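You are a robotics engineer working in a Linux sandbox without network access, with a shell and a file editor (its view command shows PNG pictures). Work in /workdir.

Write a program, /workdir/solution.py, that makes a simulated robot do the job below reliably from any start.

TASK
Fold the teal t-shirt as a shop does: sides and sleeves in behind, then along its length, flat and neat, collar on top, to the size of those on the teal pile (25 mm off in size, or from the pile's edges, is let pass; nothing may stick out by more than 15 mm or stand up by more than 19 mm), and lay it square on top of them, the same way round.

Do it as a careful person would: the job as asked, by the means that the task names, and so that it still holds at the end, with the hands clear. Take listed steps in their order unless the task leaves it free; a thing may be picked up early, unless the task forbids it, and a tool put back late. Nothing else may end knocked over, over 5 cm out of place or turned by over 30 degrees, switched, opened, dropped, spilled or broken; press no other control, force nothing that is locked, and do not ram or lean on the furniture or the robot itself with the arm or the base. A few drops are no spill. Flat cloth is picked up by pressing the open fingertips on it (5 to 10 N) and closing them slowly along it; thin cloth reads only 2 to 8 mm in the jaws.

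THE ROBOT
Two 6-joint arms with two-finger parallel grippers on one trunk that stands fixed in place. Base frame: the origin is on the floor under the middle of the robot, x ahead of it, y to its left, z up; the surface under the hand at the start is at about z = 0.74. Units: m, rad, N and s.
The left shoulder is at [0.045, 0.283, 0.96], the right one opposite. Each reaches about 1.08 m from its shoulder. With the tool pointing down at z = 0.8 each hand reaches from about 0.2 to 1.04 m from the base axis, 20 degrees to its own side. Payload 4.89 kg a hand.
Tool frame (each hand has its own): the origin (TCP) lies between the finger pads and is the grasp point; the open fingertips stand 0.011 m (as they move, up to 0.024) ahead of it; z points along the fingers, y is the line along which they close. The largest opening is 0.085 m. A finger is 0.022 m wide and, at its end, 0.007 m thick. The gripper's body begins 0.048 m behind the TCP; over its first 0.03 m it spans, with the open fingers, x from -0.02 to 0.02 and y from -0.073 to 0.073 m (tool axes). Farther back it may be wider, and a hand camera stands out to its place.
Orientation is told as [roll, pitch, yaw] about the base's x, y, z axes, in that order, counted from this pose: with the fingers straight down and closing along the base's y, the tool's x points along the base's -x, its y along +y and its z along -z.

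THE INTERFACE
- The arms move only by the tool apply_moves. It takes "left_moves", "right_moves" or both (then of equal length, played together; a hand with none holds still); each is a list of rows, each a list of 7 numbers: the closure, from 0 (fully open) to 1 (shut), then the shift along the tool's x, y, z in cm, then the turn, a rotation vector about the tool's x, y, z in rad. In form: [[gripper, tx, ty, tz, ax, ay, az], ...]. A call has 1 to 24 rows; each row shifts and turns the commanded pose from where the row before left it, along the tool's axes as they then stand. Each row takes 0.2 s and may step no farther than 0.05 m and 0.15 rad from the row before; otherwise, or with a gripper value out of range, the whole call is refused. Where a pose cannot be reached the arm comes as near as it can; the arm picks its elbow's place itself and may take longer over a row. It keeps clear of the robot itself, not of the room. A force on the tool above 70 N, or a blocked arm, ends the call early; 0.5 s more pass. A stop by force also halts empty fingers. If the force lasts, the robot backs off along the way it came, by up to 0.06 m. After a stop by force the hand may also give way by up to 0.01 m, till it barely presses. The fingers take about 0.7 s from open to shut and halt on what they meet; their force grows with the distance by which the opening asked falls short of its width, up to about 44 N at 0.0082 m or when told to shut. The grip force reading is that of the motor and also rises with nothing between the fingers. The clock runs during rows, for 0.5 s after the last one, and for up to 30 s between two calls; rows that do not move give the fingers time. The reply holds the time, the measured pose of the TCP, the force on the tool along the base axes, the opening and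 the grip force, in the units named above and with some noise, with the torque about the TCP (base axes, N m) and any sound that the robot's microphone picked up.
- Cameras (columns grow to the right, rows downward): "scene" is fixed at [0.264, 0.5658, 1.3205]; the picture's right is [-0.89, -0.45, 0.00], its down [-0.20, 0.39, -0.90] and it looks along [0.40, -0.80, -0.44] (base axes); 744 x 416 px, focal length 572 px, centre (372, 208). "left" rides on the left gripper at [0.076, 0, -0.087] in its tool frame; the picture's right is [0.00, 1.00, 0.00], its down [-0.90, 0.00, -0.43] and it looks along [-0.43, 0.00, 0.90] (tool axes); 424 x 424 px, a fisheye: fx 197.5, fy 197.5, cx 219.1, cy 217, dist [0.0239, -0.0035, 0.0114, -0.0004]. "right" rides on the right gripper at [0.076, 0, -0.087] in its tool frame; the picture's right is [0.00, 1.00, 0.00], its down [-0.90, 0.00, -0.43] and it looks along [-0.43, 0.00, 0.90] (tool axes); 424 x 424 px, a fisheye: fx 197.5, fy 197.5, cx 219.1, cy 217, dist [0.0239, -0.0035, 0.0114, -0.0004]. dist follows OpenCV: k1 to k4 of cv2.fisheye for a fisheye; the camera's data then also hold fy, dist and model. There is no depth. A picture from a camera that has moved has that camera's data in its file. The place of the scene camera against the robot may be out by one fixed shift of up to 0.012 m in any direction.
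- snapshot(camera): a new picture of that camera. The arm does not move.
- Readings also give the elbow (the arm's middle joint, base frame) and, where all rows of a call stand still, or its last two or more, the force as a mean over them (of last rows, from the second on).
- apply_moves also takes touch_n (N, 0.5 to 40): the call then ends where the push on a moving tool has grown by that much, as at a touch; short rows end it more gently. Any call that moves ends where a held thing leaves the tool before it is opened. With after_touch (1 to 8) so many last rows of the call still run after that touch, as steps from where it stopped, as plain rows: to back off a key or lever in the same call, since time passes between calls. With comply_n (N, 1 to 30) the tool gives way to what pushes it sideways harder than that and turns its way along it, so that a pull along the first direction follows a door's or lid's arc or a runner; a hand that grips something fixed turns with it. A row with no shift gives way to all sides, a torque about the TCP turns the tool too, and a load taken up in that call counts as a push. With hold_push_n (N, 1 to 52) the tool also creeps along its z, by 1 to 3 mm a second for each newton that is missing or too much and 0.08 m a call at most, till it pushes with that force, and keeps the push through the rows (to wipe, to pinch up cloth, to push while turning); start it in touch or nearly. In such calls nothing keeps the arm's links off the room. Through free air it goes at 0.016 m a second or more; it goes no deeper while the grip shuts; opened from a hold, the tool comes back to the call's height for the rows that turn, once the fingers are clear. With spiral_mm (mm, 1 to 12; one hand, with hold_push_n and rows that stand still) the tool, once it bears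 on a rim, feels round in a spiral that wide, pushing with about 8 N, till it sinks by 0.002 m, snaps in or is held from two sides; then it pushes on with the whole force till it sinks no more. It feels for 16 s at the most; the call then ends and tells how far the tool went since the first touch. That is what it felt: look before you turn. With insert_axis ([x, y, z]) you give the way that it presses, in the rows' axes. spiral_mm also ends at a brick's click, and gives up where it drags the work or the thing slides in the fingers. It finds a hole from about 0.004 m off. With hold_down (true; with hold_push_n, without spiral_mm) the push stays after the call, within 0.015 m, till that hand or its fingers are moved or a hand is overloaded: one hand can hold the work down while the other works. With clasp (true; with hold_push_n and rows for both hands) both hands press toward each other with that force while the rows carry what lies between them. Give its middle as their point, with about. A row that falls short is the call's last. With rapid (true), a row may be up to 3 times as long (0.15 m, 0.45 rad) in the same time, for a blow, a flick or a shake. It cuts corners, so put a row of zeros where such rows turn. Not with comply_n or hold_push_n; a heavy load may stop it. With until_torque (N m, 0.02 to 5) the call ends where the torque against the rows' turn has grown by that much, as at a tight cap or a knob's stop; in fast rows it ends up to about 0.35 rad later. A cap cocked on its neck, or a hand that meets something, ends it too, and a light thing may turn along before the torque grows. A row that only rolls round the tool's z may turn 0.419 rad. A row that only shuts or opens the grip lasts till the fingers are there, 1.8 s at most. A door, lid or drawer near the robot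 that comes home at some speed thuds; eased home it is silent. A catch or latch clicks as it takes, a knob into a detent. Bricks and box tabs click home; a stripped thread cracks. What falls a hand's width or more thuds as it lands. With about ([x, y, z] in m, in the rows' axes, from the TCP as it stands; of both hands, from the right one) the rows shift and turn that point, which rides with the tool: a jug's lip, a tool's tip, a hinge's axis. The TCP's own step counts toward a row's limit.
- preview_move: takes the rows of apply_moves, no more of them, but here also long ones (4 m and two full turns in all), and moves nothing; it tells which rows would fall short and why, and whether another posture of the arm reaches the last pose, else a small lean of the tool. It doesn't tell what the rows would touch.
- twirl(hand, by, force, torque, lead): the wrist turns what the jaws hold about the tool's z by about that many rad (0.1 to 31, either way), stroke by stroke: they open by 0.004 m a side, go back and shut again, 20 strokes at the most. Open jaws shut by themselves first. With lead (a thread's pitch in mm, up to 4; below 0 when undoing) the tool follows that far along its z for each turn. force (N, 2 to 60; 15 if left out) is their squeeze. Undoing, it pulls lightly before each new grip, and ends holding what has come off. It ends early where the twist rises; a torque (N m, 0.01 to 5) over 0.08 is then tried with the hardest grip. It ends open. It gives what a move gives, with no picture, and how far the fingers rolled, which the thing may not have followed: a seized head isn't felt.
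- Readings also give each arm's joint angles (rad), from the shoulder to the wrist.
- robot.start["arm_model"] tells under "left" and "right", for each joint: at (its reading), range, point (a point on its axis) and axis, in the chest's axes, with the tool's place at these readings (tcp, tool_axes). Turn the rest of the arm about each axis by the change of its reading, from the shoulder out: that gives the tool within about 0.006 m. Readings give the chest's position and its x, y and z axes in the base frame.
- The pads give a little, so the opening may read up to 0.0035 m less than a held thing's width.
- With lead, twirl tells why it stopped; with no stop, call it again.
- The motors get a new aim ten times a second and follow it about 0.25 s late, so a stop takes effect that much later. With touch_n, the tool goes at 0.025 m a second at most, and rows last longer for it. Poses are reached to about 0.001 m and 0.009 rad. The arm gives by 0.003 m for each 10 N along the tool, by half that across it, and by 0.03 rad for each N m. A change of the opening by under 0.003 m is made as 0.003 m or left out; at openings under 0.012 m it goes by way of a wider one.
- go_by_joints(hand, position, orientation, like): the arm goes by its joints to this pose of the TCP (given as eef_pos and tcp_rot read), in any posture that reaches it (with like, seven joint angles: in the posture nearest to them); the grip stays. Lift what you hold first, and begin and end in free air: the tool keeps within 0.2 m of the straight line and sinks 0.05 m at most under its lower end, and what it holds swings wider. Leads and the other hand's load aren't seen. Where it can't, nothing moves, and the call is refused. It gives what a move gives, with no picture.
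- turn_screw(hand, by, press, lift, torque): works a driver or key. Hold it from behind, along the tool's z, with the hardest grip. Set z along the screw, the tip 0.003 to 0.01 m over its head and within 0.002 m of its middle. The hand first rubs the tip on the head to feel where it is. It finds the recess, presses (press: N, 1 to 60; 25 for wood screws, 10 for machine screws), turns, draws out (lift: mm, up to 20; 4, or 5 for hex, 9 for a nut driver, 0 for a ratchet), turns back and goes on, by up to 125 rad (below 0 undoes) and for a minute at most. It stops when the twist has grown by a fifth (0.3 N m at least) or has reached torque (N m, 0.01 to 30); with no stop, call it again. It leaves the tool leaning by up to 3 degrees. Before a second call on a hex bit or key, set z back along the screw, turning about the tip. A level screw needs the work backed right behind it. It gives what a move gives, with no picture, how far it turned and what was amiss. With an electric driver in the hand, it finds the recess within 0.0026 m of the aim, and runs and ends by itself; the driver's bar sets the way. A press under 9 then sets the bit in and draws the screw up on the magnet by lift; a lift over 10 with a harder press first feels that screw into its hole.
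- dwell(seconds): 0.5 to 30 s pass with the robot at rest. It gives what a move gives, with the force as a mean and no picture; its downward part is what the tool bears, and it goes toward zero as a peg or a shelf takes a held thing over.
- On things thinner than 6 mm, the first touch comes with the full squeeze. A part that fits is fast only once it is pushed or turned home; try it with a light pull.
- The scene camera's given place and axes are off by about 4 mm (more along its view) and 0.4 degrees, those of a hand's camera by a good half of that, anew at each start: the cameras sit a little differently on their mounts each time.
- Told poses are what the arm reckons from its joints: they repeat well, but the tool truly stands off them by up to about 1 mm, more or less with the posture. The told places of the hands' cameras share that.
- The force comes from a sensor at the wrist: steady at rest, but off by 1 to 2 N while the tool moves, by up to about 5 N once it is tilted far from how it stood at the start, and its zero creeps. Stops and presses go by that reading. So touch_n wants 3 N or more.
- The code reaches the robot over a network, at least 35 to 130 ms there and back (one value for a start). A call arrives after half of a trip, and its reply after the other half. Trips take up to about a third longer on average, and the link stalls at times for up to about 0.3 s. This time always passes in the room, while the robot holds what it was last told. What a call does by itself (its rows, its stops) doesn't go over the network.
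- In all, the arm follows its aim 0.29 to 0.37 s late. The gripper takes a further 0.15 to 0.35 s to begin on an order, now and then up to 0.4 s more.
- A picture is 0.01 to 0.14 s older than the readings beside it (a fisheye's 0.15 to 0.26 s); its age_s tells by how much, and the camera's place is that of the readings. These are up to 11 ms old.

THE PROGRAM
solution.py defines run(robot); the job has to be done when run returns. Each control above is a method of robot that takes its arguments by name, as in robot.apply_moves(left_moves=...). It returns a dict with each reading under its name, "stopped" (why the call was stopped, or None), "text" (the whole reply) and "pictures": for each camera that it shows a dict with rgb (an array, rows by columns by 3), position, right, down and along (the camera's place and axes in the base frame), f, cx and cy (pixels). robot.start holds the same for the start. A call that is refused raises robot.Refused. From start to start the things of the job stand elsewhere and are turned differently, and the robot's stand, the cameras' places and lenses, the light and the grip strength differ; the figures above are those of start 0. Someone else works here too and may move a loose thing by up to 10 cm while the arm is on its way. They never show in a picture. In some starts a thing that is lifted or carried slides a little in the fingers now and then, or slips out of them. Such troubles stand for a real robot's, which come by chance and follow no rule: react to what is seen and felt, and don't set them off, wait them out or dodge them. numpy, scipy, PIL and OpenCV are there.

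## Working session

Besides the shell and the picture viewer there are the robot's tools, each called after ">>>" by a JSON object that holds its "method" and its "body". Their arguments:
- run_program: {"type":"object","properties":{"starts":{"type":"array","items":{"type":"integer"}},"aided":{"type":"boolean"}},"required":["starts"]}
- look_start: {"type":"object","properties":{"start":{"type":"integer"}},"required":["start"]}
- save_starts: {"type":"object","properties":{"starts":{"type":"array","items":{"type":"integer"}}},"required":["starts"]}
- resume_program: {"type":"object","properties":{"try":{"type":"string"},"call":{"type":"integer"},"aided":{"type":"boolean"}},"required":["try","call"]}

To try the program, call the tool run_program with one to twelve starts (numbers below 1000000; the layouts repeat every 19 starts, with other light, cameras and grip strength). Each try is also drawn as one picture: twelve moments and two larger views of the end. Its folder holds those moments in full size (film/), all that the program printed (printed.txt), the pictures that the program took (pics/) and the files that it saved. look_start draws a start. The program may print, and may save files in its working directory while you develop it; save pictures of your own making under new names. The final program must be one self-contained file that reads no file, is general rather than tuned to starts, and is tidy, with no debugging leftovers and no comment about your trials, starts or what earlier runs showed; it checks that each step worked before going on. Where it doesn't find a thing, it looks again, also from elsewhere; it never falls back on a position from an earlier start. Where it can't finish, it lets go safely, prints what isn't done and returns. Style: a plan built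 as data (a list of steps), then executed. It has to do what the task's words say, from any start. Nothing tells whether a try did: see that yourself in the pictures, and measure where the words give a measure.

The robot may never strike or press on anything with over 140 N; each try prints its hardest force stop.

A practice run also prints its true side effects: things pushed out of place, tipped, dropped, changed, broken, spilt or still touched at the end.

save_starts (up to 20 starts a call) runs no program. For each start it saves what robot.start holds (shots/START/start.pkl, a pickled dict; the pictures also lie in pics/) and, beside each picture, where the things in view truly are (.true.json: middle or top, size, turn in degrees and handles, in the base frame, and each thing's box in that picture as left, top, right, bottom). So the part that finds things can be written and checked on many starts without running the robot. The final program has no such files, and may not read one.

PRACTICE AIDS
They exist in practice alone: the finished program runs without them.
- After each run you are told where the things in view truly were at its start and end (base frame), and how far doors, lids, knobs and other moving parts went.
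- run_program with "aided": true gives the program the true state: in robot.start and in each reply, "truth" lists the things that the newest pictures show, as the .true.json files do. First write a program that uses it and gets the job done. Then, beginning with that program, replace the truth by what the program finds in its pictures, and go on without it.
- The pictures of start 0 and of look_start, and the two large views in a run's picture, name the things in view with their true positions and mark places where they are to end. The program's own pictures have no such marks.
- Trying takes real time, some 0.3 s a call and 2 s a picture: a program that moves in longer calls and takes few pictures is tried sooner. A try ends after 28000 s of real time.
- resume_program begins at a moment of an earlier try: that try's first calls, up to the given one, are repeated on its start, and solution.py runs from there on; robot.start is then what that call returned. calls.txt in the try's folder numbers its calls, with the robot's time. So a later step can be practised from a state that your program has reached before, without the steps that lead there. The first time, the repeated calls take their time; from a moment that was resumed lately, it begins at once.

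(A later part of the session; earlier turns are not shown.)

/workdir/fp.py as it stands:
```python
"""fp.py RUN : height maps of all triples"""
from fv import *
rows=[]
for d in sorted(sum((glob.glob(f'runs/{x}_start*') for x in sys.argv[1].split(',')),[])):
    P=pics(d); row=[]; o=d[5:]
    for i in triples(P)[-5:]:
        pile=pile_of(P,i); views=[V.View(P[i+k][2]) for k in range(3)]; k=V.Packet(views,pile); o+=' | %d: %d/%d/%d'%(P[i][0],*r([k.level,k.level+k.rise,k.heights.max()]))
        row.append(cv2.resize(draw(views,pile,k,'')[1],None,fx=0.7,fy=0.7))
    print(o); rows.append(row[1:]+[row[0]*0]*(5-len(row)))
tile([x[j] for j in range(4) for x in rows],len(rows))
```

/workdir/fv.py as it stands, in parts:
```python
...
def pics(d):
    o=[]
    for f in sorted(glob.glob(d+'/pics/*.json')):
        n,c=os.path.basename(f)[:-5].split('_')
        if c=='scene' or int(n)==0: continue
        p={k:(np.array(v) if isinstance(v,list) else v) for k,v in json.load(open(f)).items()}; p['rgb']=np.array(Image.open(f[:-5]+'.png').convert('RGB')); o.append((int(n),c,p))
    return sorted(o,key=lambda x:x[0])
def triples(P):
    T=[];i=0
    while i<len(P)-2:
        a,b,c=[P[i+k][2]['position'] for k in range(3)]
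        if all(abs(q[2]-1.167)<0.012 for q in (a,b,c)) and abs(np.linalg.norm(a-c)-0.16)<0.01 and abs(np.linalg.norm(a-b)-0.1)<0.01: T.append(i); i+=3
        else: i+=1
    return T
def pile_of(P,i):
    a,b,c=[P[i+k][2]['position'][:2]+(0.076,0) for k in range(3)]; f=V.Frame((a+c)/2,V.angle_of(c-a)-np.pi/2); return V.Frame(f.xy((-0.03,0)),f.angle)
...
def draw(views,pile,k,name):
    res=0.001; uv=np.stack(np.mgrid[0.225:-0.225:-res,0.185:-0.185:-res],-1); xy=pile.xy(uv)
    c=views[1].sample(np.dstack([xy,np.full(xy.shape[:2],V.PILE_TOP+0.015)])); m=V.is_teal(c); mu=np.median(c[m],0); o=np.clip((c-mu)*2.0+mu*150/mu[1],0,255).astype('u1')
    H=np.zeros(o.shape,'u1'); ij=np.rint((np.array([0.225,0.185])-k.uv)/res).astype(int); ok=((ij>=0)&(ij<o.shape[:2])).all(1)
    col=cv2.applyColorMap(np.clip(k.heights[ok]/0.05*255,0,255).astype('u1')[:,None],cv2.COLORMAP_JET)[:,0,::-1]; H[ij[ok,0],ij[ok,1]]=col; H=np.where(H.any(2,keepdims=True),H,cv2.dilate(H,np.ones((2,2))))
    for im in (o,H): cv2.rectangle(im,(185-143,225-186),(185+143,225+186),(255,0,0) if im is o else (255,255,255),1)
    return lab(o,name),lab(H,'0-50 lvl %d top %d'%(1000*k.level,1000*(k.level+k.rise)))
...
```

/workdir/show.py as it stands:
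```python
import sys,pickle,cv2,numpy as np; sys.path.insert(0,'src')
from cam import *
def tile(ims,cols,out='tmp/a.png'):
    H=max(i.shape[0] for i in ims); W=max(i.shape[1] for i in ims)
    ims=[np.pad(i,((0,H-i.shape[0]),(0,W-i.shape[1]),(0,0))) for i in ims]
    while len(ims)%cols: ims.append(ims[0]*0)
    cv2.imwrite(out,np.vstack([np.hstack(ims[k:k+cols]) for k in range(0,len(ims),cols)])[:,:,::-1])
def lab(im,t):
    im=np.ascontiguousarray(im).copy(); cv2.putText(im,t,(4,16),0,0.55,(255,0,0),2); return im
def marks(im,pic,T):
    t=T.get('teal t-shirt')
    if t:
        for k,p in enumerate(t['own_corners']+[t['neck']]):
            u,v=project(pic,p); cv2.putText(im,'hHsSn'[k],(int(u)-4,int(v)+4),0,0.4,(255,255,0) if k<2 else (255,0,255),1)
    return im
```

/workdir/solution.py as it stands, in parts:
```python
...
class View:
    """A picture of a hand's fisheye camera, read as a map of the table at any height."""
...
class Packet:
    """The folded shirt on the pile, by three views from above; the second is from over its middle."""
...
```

```bash
cd /workdir; cmp solution.py tmp/sol_037.py && echo same; python3 fv.py 037 2>&1 | cut -c1-200; cat > t18.py <<'E'
from fv import *
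A,B,C=[],[],[]
for d in sorted(glob.glob('runs/037_start*')):
    P=pics(d); T=triples(P); L=[i for i in T if pile_of(P,i).origin[1]>-0.4][-1]
    for i,tag in ((L,'laid'),(T[-1],'final')):
        pile=pile_of(P,i); views=[V.View(P[i+k][2]) for k in range(3)]; o,H=draw(views,pile,V.Packet(views,pile),d[9:]+' '+tag)
        if tag=='laid': A.append(o)
        else: B.append(o); C.append(H)
import shutil
for n,s in enumerate((slice(0,5),slice(5,10))):
    tile(A[s]+B[s]+C[s],5); shutil.copy('tmp/a.png',f'tmp/v37_{n}.png')
E
python3 t18.py; grep -v "s apply_moves$\|s snapshot$\|s preview_move$" runs/037_start58/calls.txt | head; python3 fp.py 037 | cut -c1-200
```

```text
same
037_start58 call 139 laid  beyond [-2, -3, 2, -2] short [2, 2, -3, 0] out [4, 6] lvl [18] rise [10] []
037_start58 call 190 final beyond [6, -3, -10, 1] short [-13, 0, 11, -8] out [5, 3] lvl [15] rise [7] []
037_start59 call 139 laid  beyond [3, 10, -3, -5] short [-1, -10, -13, 7] out [11, 2] lvl [28] rise [18] []
037_start59 call 192 final beyond [4, 5, -7, 0] short [-7, -5, -6, -2] out [6, 1] lvl [24] rise [11] []
037_start60 call 133 laid  beyond [4, 3, -6, -1] short [2, 0, -6, 6] out [7, 4] lvl [27] rise [18] []
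037_start60 call 198 final beyond [4, 7, -8, 3] short [-7, -5, -3, -3] out [8, 4] lvl [21] rise [10] []
037_start61 call 134 laid  beyond [3, 4, -1, 13] short [-4, 2, -9, -14] out [10, 5] lvl [22] rise [15] []
037_start61 call 187 final beyond [4, 13, -10, 7] short [-10, -7, -4, -10] out [11, 3] lvl [19] rise [9] []
037_start62 call 140 laid  beyond [8, 7, -9, 2] short [-4, 1, 0, -2] out [16, 3] lvl [28] rise [16] ['a part sticks out']
037_start62 call 193 final beyond [1, 4, -9, -2] short [-5, -2, 9, -3] out [12, 3] lvl [21] rise [9] []
037_start63 call 134 laid  beyond [-3, -7, 1, 11] short [-1, 6, -14, -10] out [4, 8] lvl [22] rise [15] []
037_start63 call 188 final beyond [3, 7, -7, -4] short [-9, -11, -6, 0] out [6, 2] lvl [18] rise [9] []
037_start64 call 141 laid  beyond [-3, -3, 1, 13] short [2, 1, -13, -12] out [4, 8] lvl [21] rise [12] []
037_start64 call 353 laid  beyond [-4, -6, 2, 10] short [2, 5, -10, -9] out [2, 7] lvl [22] rise [15] []
037_start64 call 402 final beyond [4, 3, -6, 5] short [-10, -4, -9, -10] out [9, 2] lvl [16] rise [9] []
037_start65 call 134 laid  beyond [1, -11, -1, -4] short [-2, 13, 11, 4] out [3, 4] lvl [22] rise [15] []
037_start65 call 187 final beyond [3, 3, -14, -7] short [-9, 2, -1, 3] out [13, 2] lvl [15] rise [12] []
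037_start66 call 134 laid  beyond [5, 6, 3, -2] short [1, -1, -7, 4] out [4, 2] lvl [25] rise [13] []
037_start66 call 187 final beyond [11, 0, -10, 8] short [-11, 1, -8, -6] out [3, 6] lvl [21] rise [10] []
037_start67 call 140 laid  beyond [6, 7, 0, 13] short [-3, -8, 0, -9] out [4, 8] lvl [25] rise [10] []
037_start67 call 192 final beyond [5, 10, -5, 10] short [-9, -11, 5, -12] out [7, 4] lvl [21] rise [8] []
037_start58 | 139: 18/28/30 | 155: 19/31/31 | 174: 15/22/24 | 190: 15/22/22
037_start59 | 139: 28/46/46 | 155: 25/42/43 | 174: 25/36/37 | 192: 24/34/34
037_start60 | 133: 27/45/45 | 149: 25/45/46 | 168: 22/34/36 | 187: 22/34/34 | 198: 21/31/33
037_start61 | 134: 22/37/39 | 149: 22/36/37 | 168: 19/30/31 | 187: 19/28/30
037_start62 | 140: 28/45/45 | 156: 25/43/45 | 175: 27/51/51 | 193: 21/30/31
037_start63 | 134: 22/37/37 | 150: 24/39/39 | 169: 18/27/27 | 188: 18/27/27
037_start64 | 205: 19/45/46 | 353: 22/37/37 | 367: 19/34/34 | 384: 18/28/30 | 402: 16/25/27
037_start65 | 134: 22/37/40 | 150: 21/36/36 | 169: 18/28/28 | 187: 15/27/30
037_start66 | 134: 25/39/39 | 150: 24/39/39 | 169: 22/33/33 | 187: 21/31/43
037_start67 | 140: 25/36/37 | 156: 22/36/36 | 175: 21/30/30 | 192: 21/28/28
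```

View /workdir/tmp/v37_0.png

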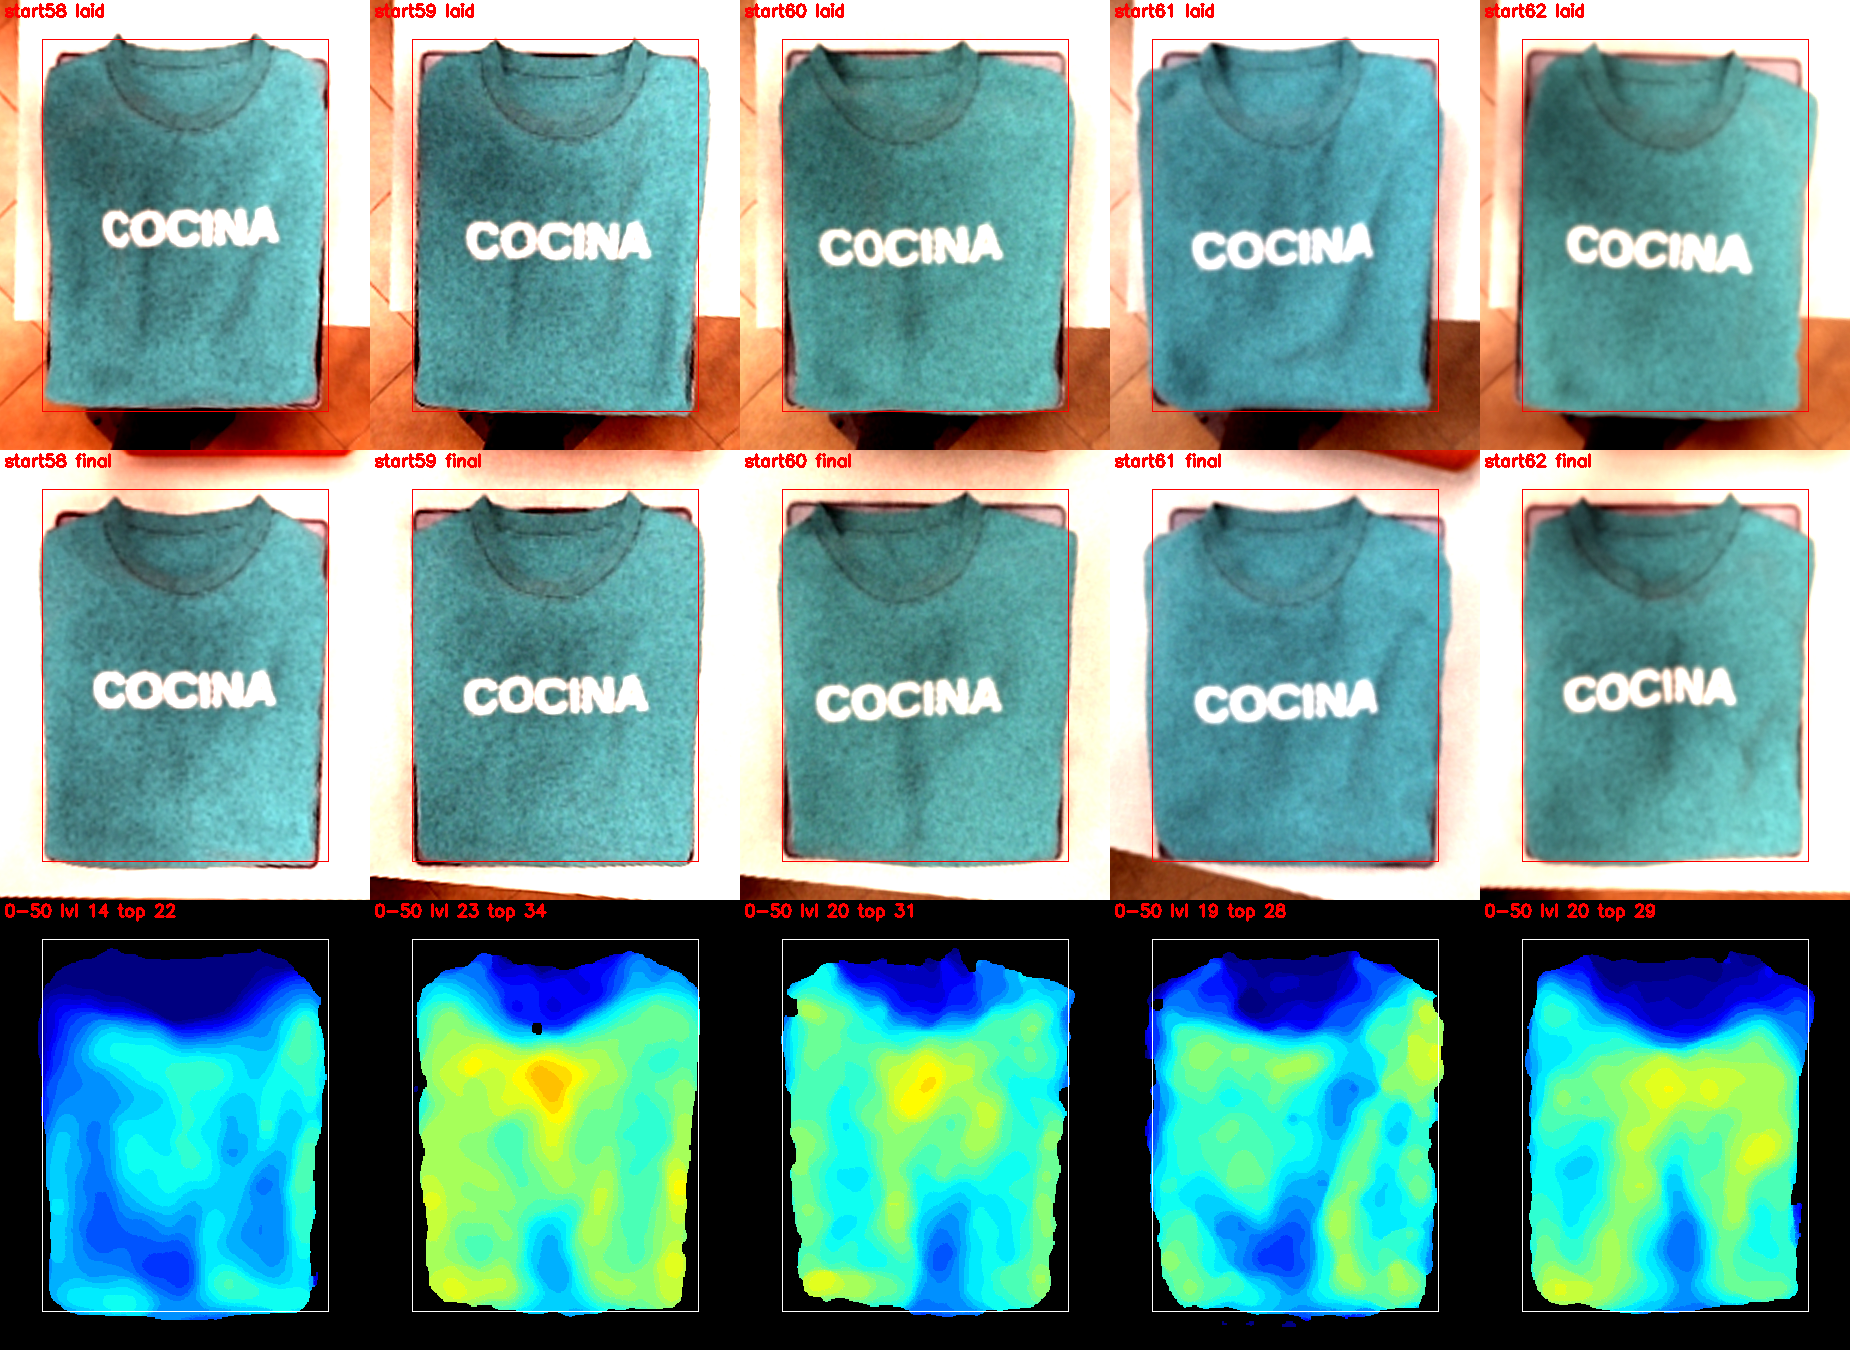

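View /workdir/tmp/v37_1.png

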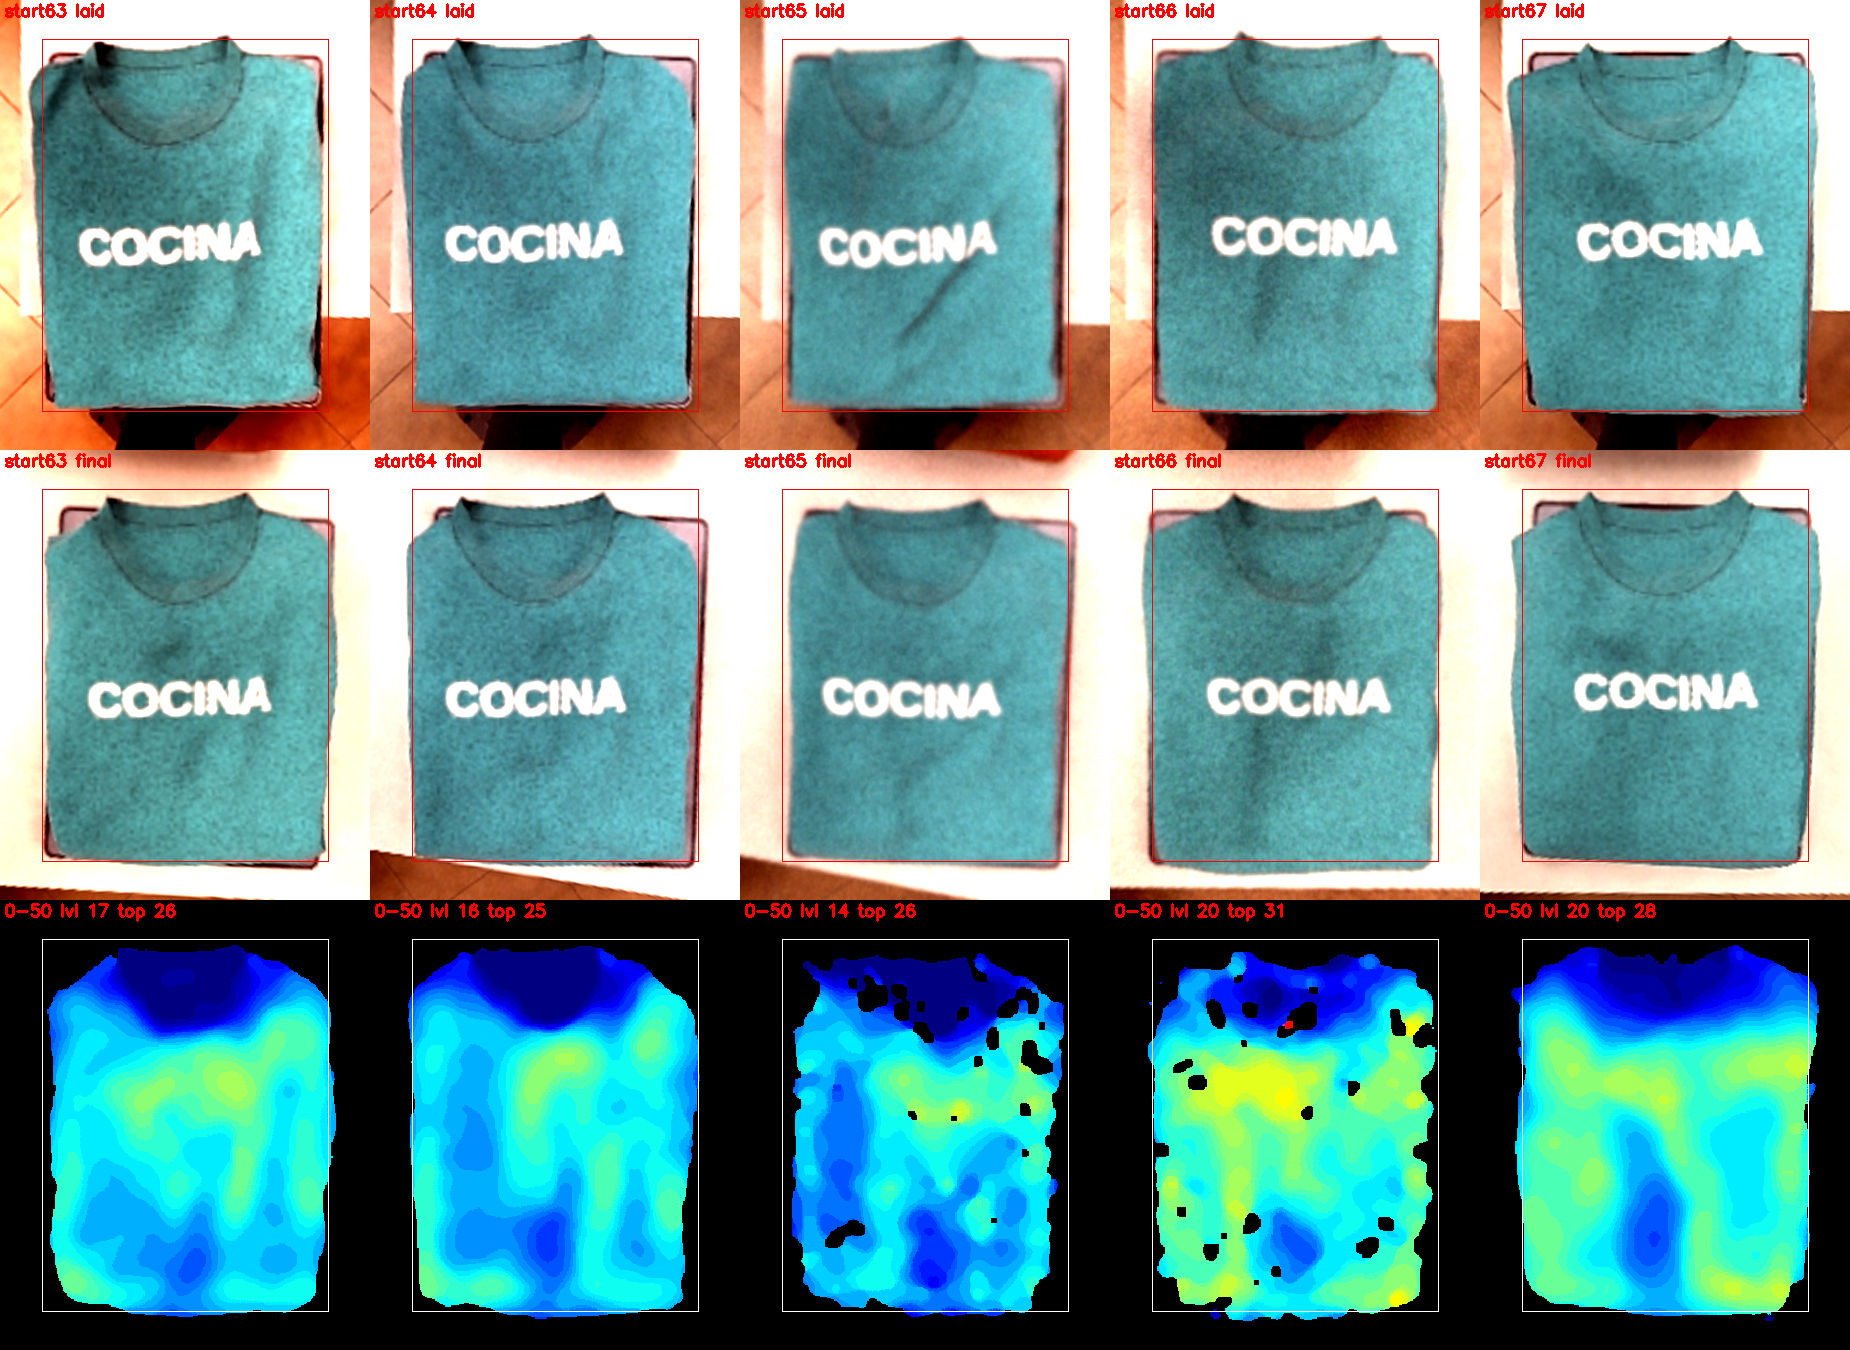

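```bash
cd /workdir && python3 - <<'E'
for s in (58,63):
    L=[l.split() for l in open(f'runs/037_start{s}/calls.txt') if l[0].isdigit()]; t0=0; o=[]
    for l in L:
        t=float(l[1]); o.append('%s%s:%.1f'%(l[0],{'apply_moves':'','snapshot':'S','preview_move':'P'}.get(l[3],'?'),t-t0)+(' '+' '.join(l[4:]) if l[4:] else '')); t0=t
    print(s,' '.join(o)); print()
E
cat runs/037_start58/printed.txt; python3 - <<'E'
import sys,os; os.chdir('/workdir'); sys.path.insert(0,'.')
from fv import *
A,B=[],[]
d='runs/037_start64'; P=pics(d)
for i in triples(P)[:5]:
    pile=pile_of(P,i); views=[V.View(P[i+k][2]) for k in range(3)]; o,H=draw(views,pile,V.Packet(views,pile),'64 call %d'%P[i][0]); A.append(o); B.append(H)
tile(A+B,5); import shutil; shutil.copy('tmp/a.png','tmp/p64.png')
ims=[]
for s in range(58,68):
    im=np.array(Image.open(f'runs/037_start{s}/film.png').convert('RGB'))[600:,:]; ims.append(lab(cv2.resize(im,None,fx=0.7,fy=0.7),str(s)))
tile(ims,2); shutil.copy('tmp/a.png','tmp/e37.png')
E
```

```text
58 1:1.5 2S:0.1 3:1.8 4S:0.0 5:2.0 6S:0.1 7:2.2 8:2.7 9:1.9 10:1.3 11:2.6 12S:0.0 13:2.0 14:2.7 15:1.5 16:1.3 17:1.9 18S:0.0 19:2.0 20S:0.0 21:6.6 22:2.3 23:1.7 24S:0.1 25:1.8 26:1.6 27:1.9 28:2.9 29:2.8 30:1.3 31S:0.0 32:4.2 33S:0.1 34P:0.1 35:1.5 36:2.4 37:7.1 38:1.6 39:5.6 40S:0.0 41P:0.1 42:1.3 43:2.4 44:3.2 45:1.9 46:2.9 47:3.2 48:1.5 49:1.3 50:2.3 51:1.9 52S:0.0 53P:0.2 54:2.5 55:7.5 56:2.3 57:3.5 58:3.2 59:1.5 60:1.3 61:2.5 62:1.9 63S:0.1 64P:0.1 65:2.6 66:3.0 67:2.1 68:1.9 69:5.2 70:1.5 71:1.3 72:2.4 73:2.3 74S:0.0 75P:0.2 76:2.5 77:6.9 78:5.7 79:3.7 80:1.5 81:1.3 82:2.5 83:2.2 84S:0.1 85P:0.1 86:2.3 87:3.9 88:4.5 89:1.3 90:1.3 91:2.5 92:2.1 93S:0.1 94:2.4 95S:0.0 96:2.0 97:2.6 98:5.7 99:1.3 100:1.9 101S:0.0 102:1.6 103P:0.0 104:3.0 105:4.1 106:5.5 107:2.8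 108:1.5 109:1.5 110:2.5 111:2.1 112S:0.0 113:1.4 114S:0.0 115:1.3 116S:0.1 117:3.1 118S:0.1 119:1.9 120:3.7 121:4.9 122:1.4 123:2.1 124S:0.1 125:1.5 126S:0.0 127:1.3 128S:0.1 129:1.3 130S:0.0 131:3.8 132:4.3 133:4.3 134:4.3 135:4.3 136:4.3 137:4.3 138:4.7 139:5.1 140:4.8 141:1.9 142S:0.0 143:1.3 144S:0.1 145:1.3 146S:0.0 147:4.9 148:4.4 149:4.5 150:4.5 151:4.3 152:4.4 153:5.2 154:3.5 155:2.8 156S:0.0 157:1.4 158S:0.0 159:1.3 160S:0.1 161:4.4 162S:0.0 163:2.7 164:1.7 165:2.1 166:2.9 167:1.9 168:1.3 169S:0.0 170:2.3

63 1:1.5 2S:0.1 3:1.8 4S:0.1 5:1.8 6S:0.1 7:1.5 8:2.6 9:2.0 10:1.3 11:1.7 12S:0.1 13:2.1 14S:0.1 15:3.8 16:3.0 17:2.0 18S:0.0 19:1.2 20:1.7 21:1.7 22:3.0 23:2.5 24:1.4 25S:0.1 26:5.1 27S:0.1 28P:0.2 29:1.5 30:2.5 31:3.1 32:1.7 33:5.5 34S:0.1 35P:0.1 36:1.6 37:2.3 38:2.9 39:2.1 40:4.3 41:3.2 42:1.7 43:1.3 44:2.3 45:1.9 46S:0.1 47P:0.2 48:2.9 49:6.9 50:2.2 51:3.6 52:3.2 53:1.5 54:1.3 55:2.3 56:1.9 57S:0.1 58P:0.2 59:2.8 60:7.3 61:2.2 62:1.8 63:4.7 64:1.5 65:1.4 66:3.1 67:3.2 68S:0.1 69P:0.2 70:2.6 71:7.2 72:5.7 73:3.7 74:1.5 75:1.3 76:3.2 77:3.2 78S:0.0 79P:0.2 80:2.5 81:3.3 82:4.8 83:1.3 84:2.2 85:3.2 86:3.0 87S:0.1 88:2.4 89S:0.1 90:2.0 91:2.6 92:5.6 93:1.3 94:1.9 95S:0.1 96:1.6 97P:0.1 98:2.9 99:5.1 100:5.5 101:2.7 102:1.3 103:1.5 104:2.6 105:2.1 106S:0.1 107:1.3 108S:0.1 109:1.3 110S:0.1 111:3.1 112S:0.0 113:2.1 114:3.7 115:5.5 116:1.4 117:1.9 118S:0.1 119:1.5 120S:0.1 121:1.3 122S:0.1 123:1.4 124S:0.0 125:3.4 126:5.2 127:5.2 128:4.5 129:4.4 130:4.5 131:5.2 132:4.6 133:4.5 134:4.5 135:2.7 136S:0.1 137:1.5 138S:0.1 139:1.4 140S:0.1 141:4.7 142:5.2 143:4.5 144:5.2 145:4.5 146:5.2 147:4.3 148:4.5 149:4.6 150:4.5 151:2.8 152S:0.1 153:1.3 154S:0.1 155:1.4 156S:0.1 157:3.7 158S:0.1 159:2.1 160:2.5 161:1.7 162:2.9 163:2.6 164:1.3 165S:0.1 166:2.2
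```

View /workdir/tmp/p64.png

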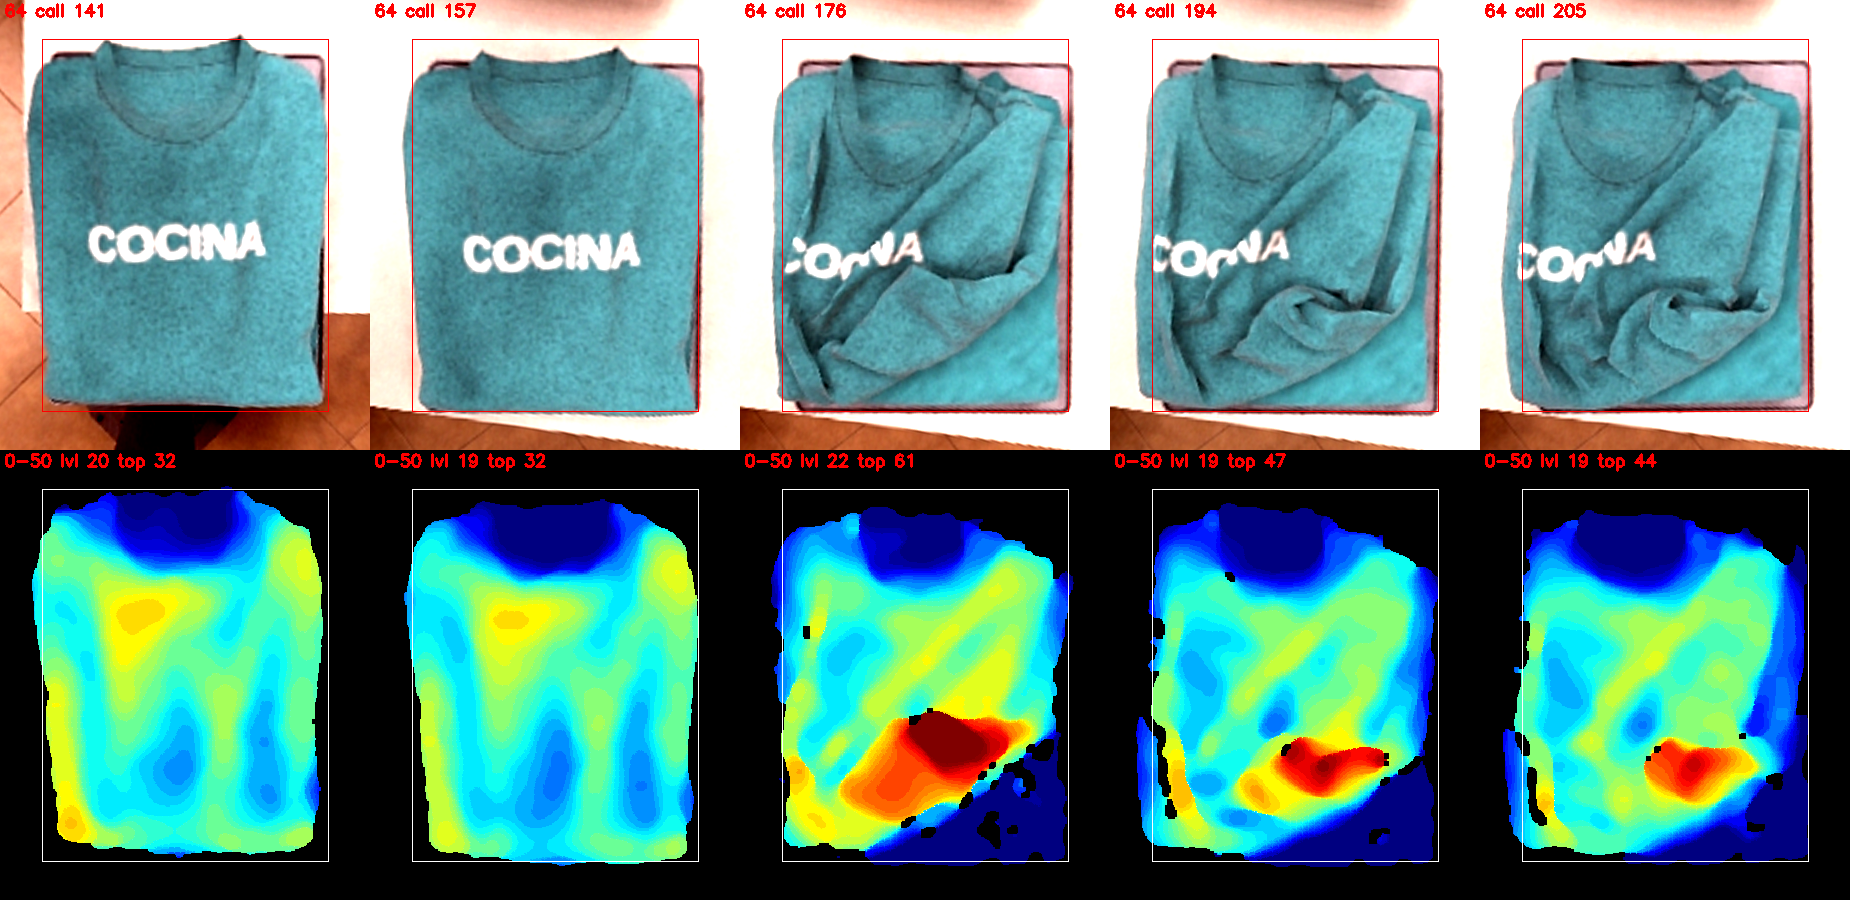

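View /workdir/tmp/e37.png

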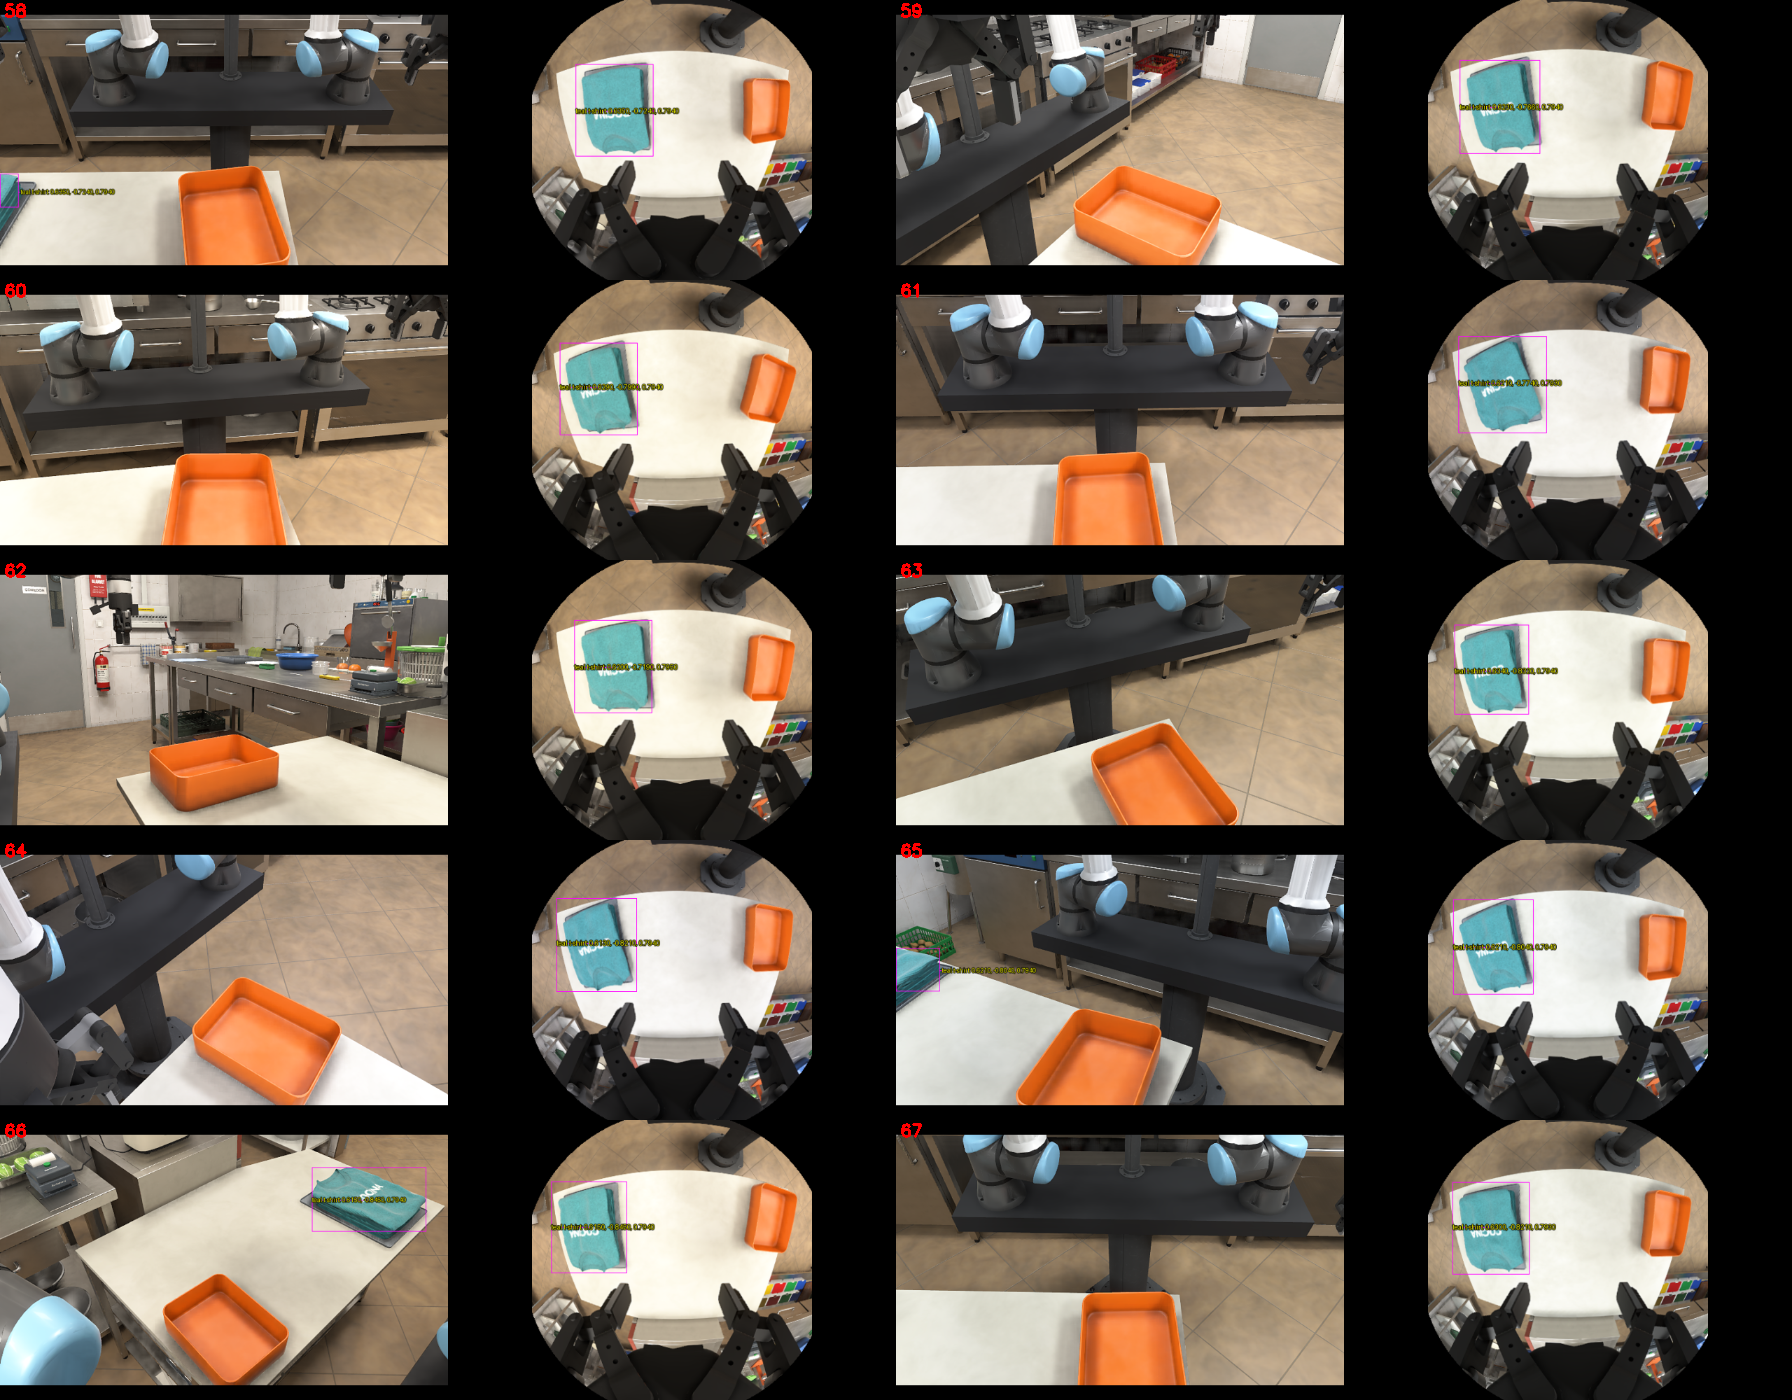

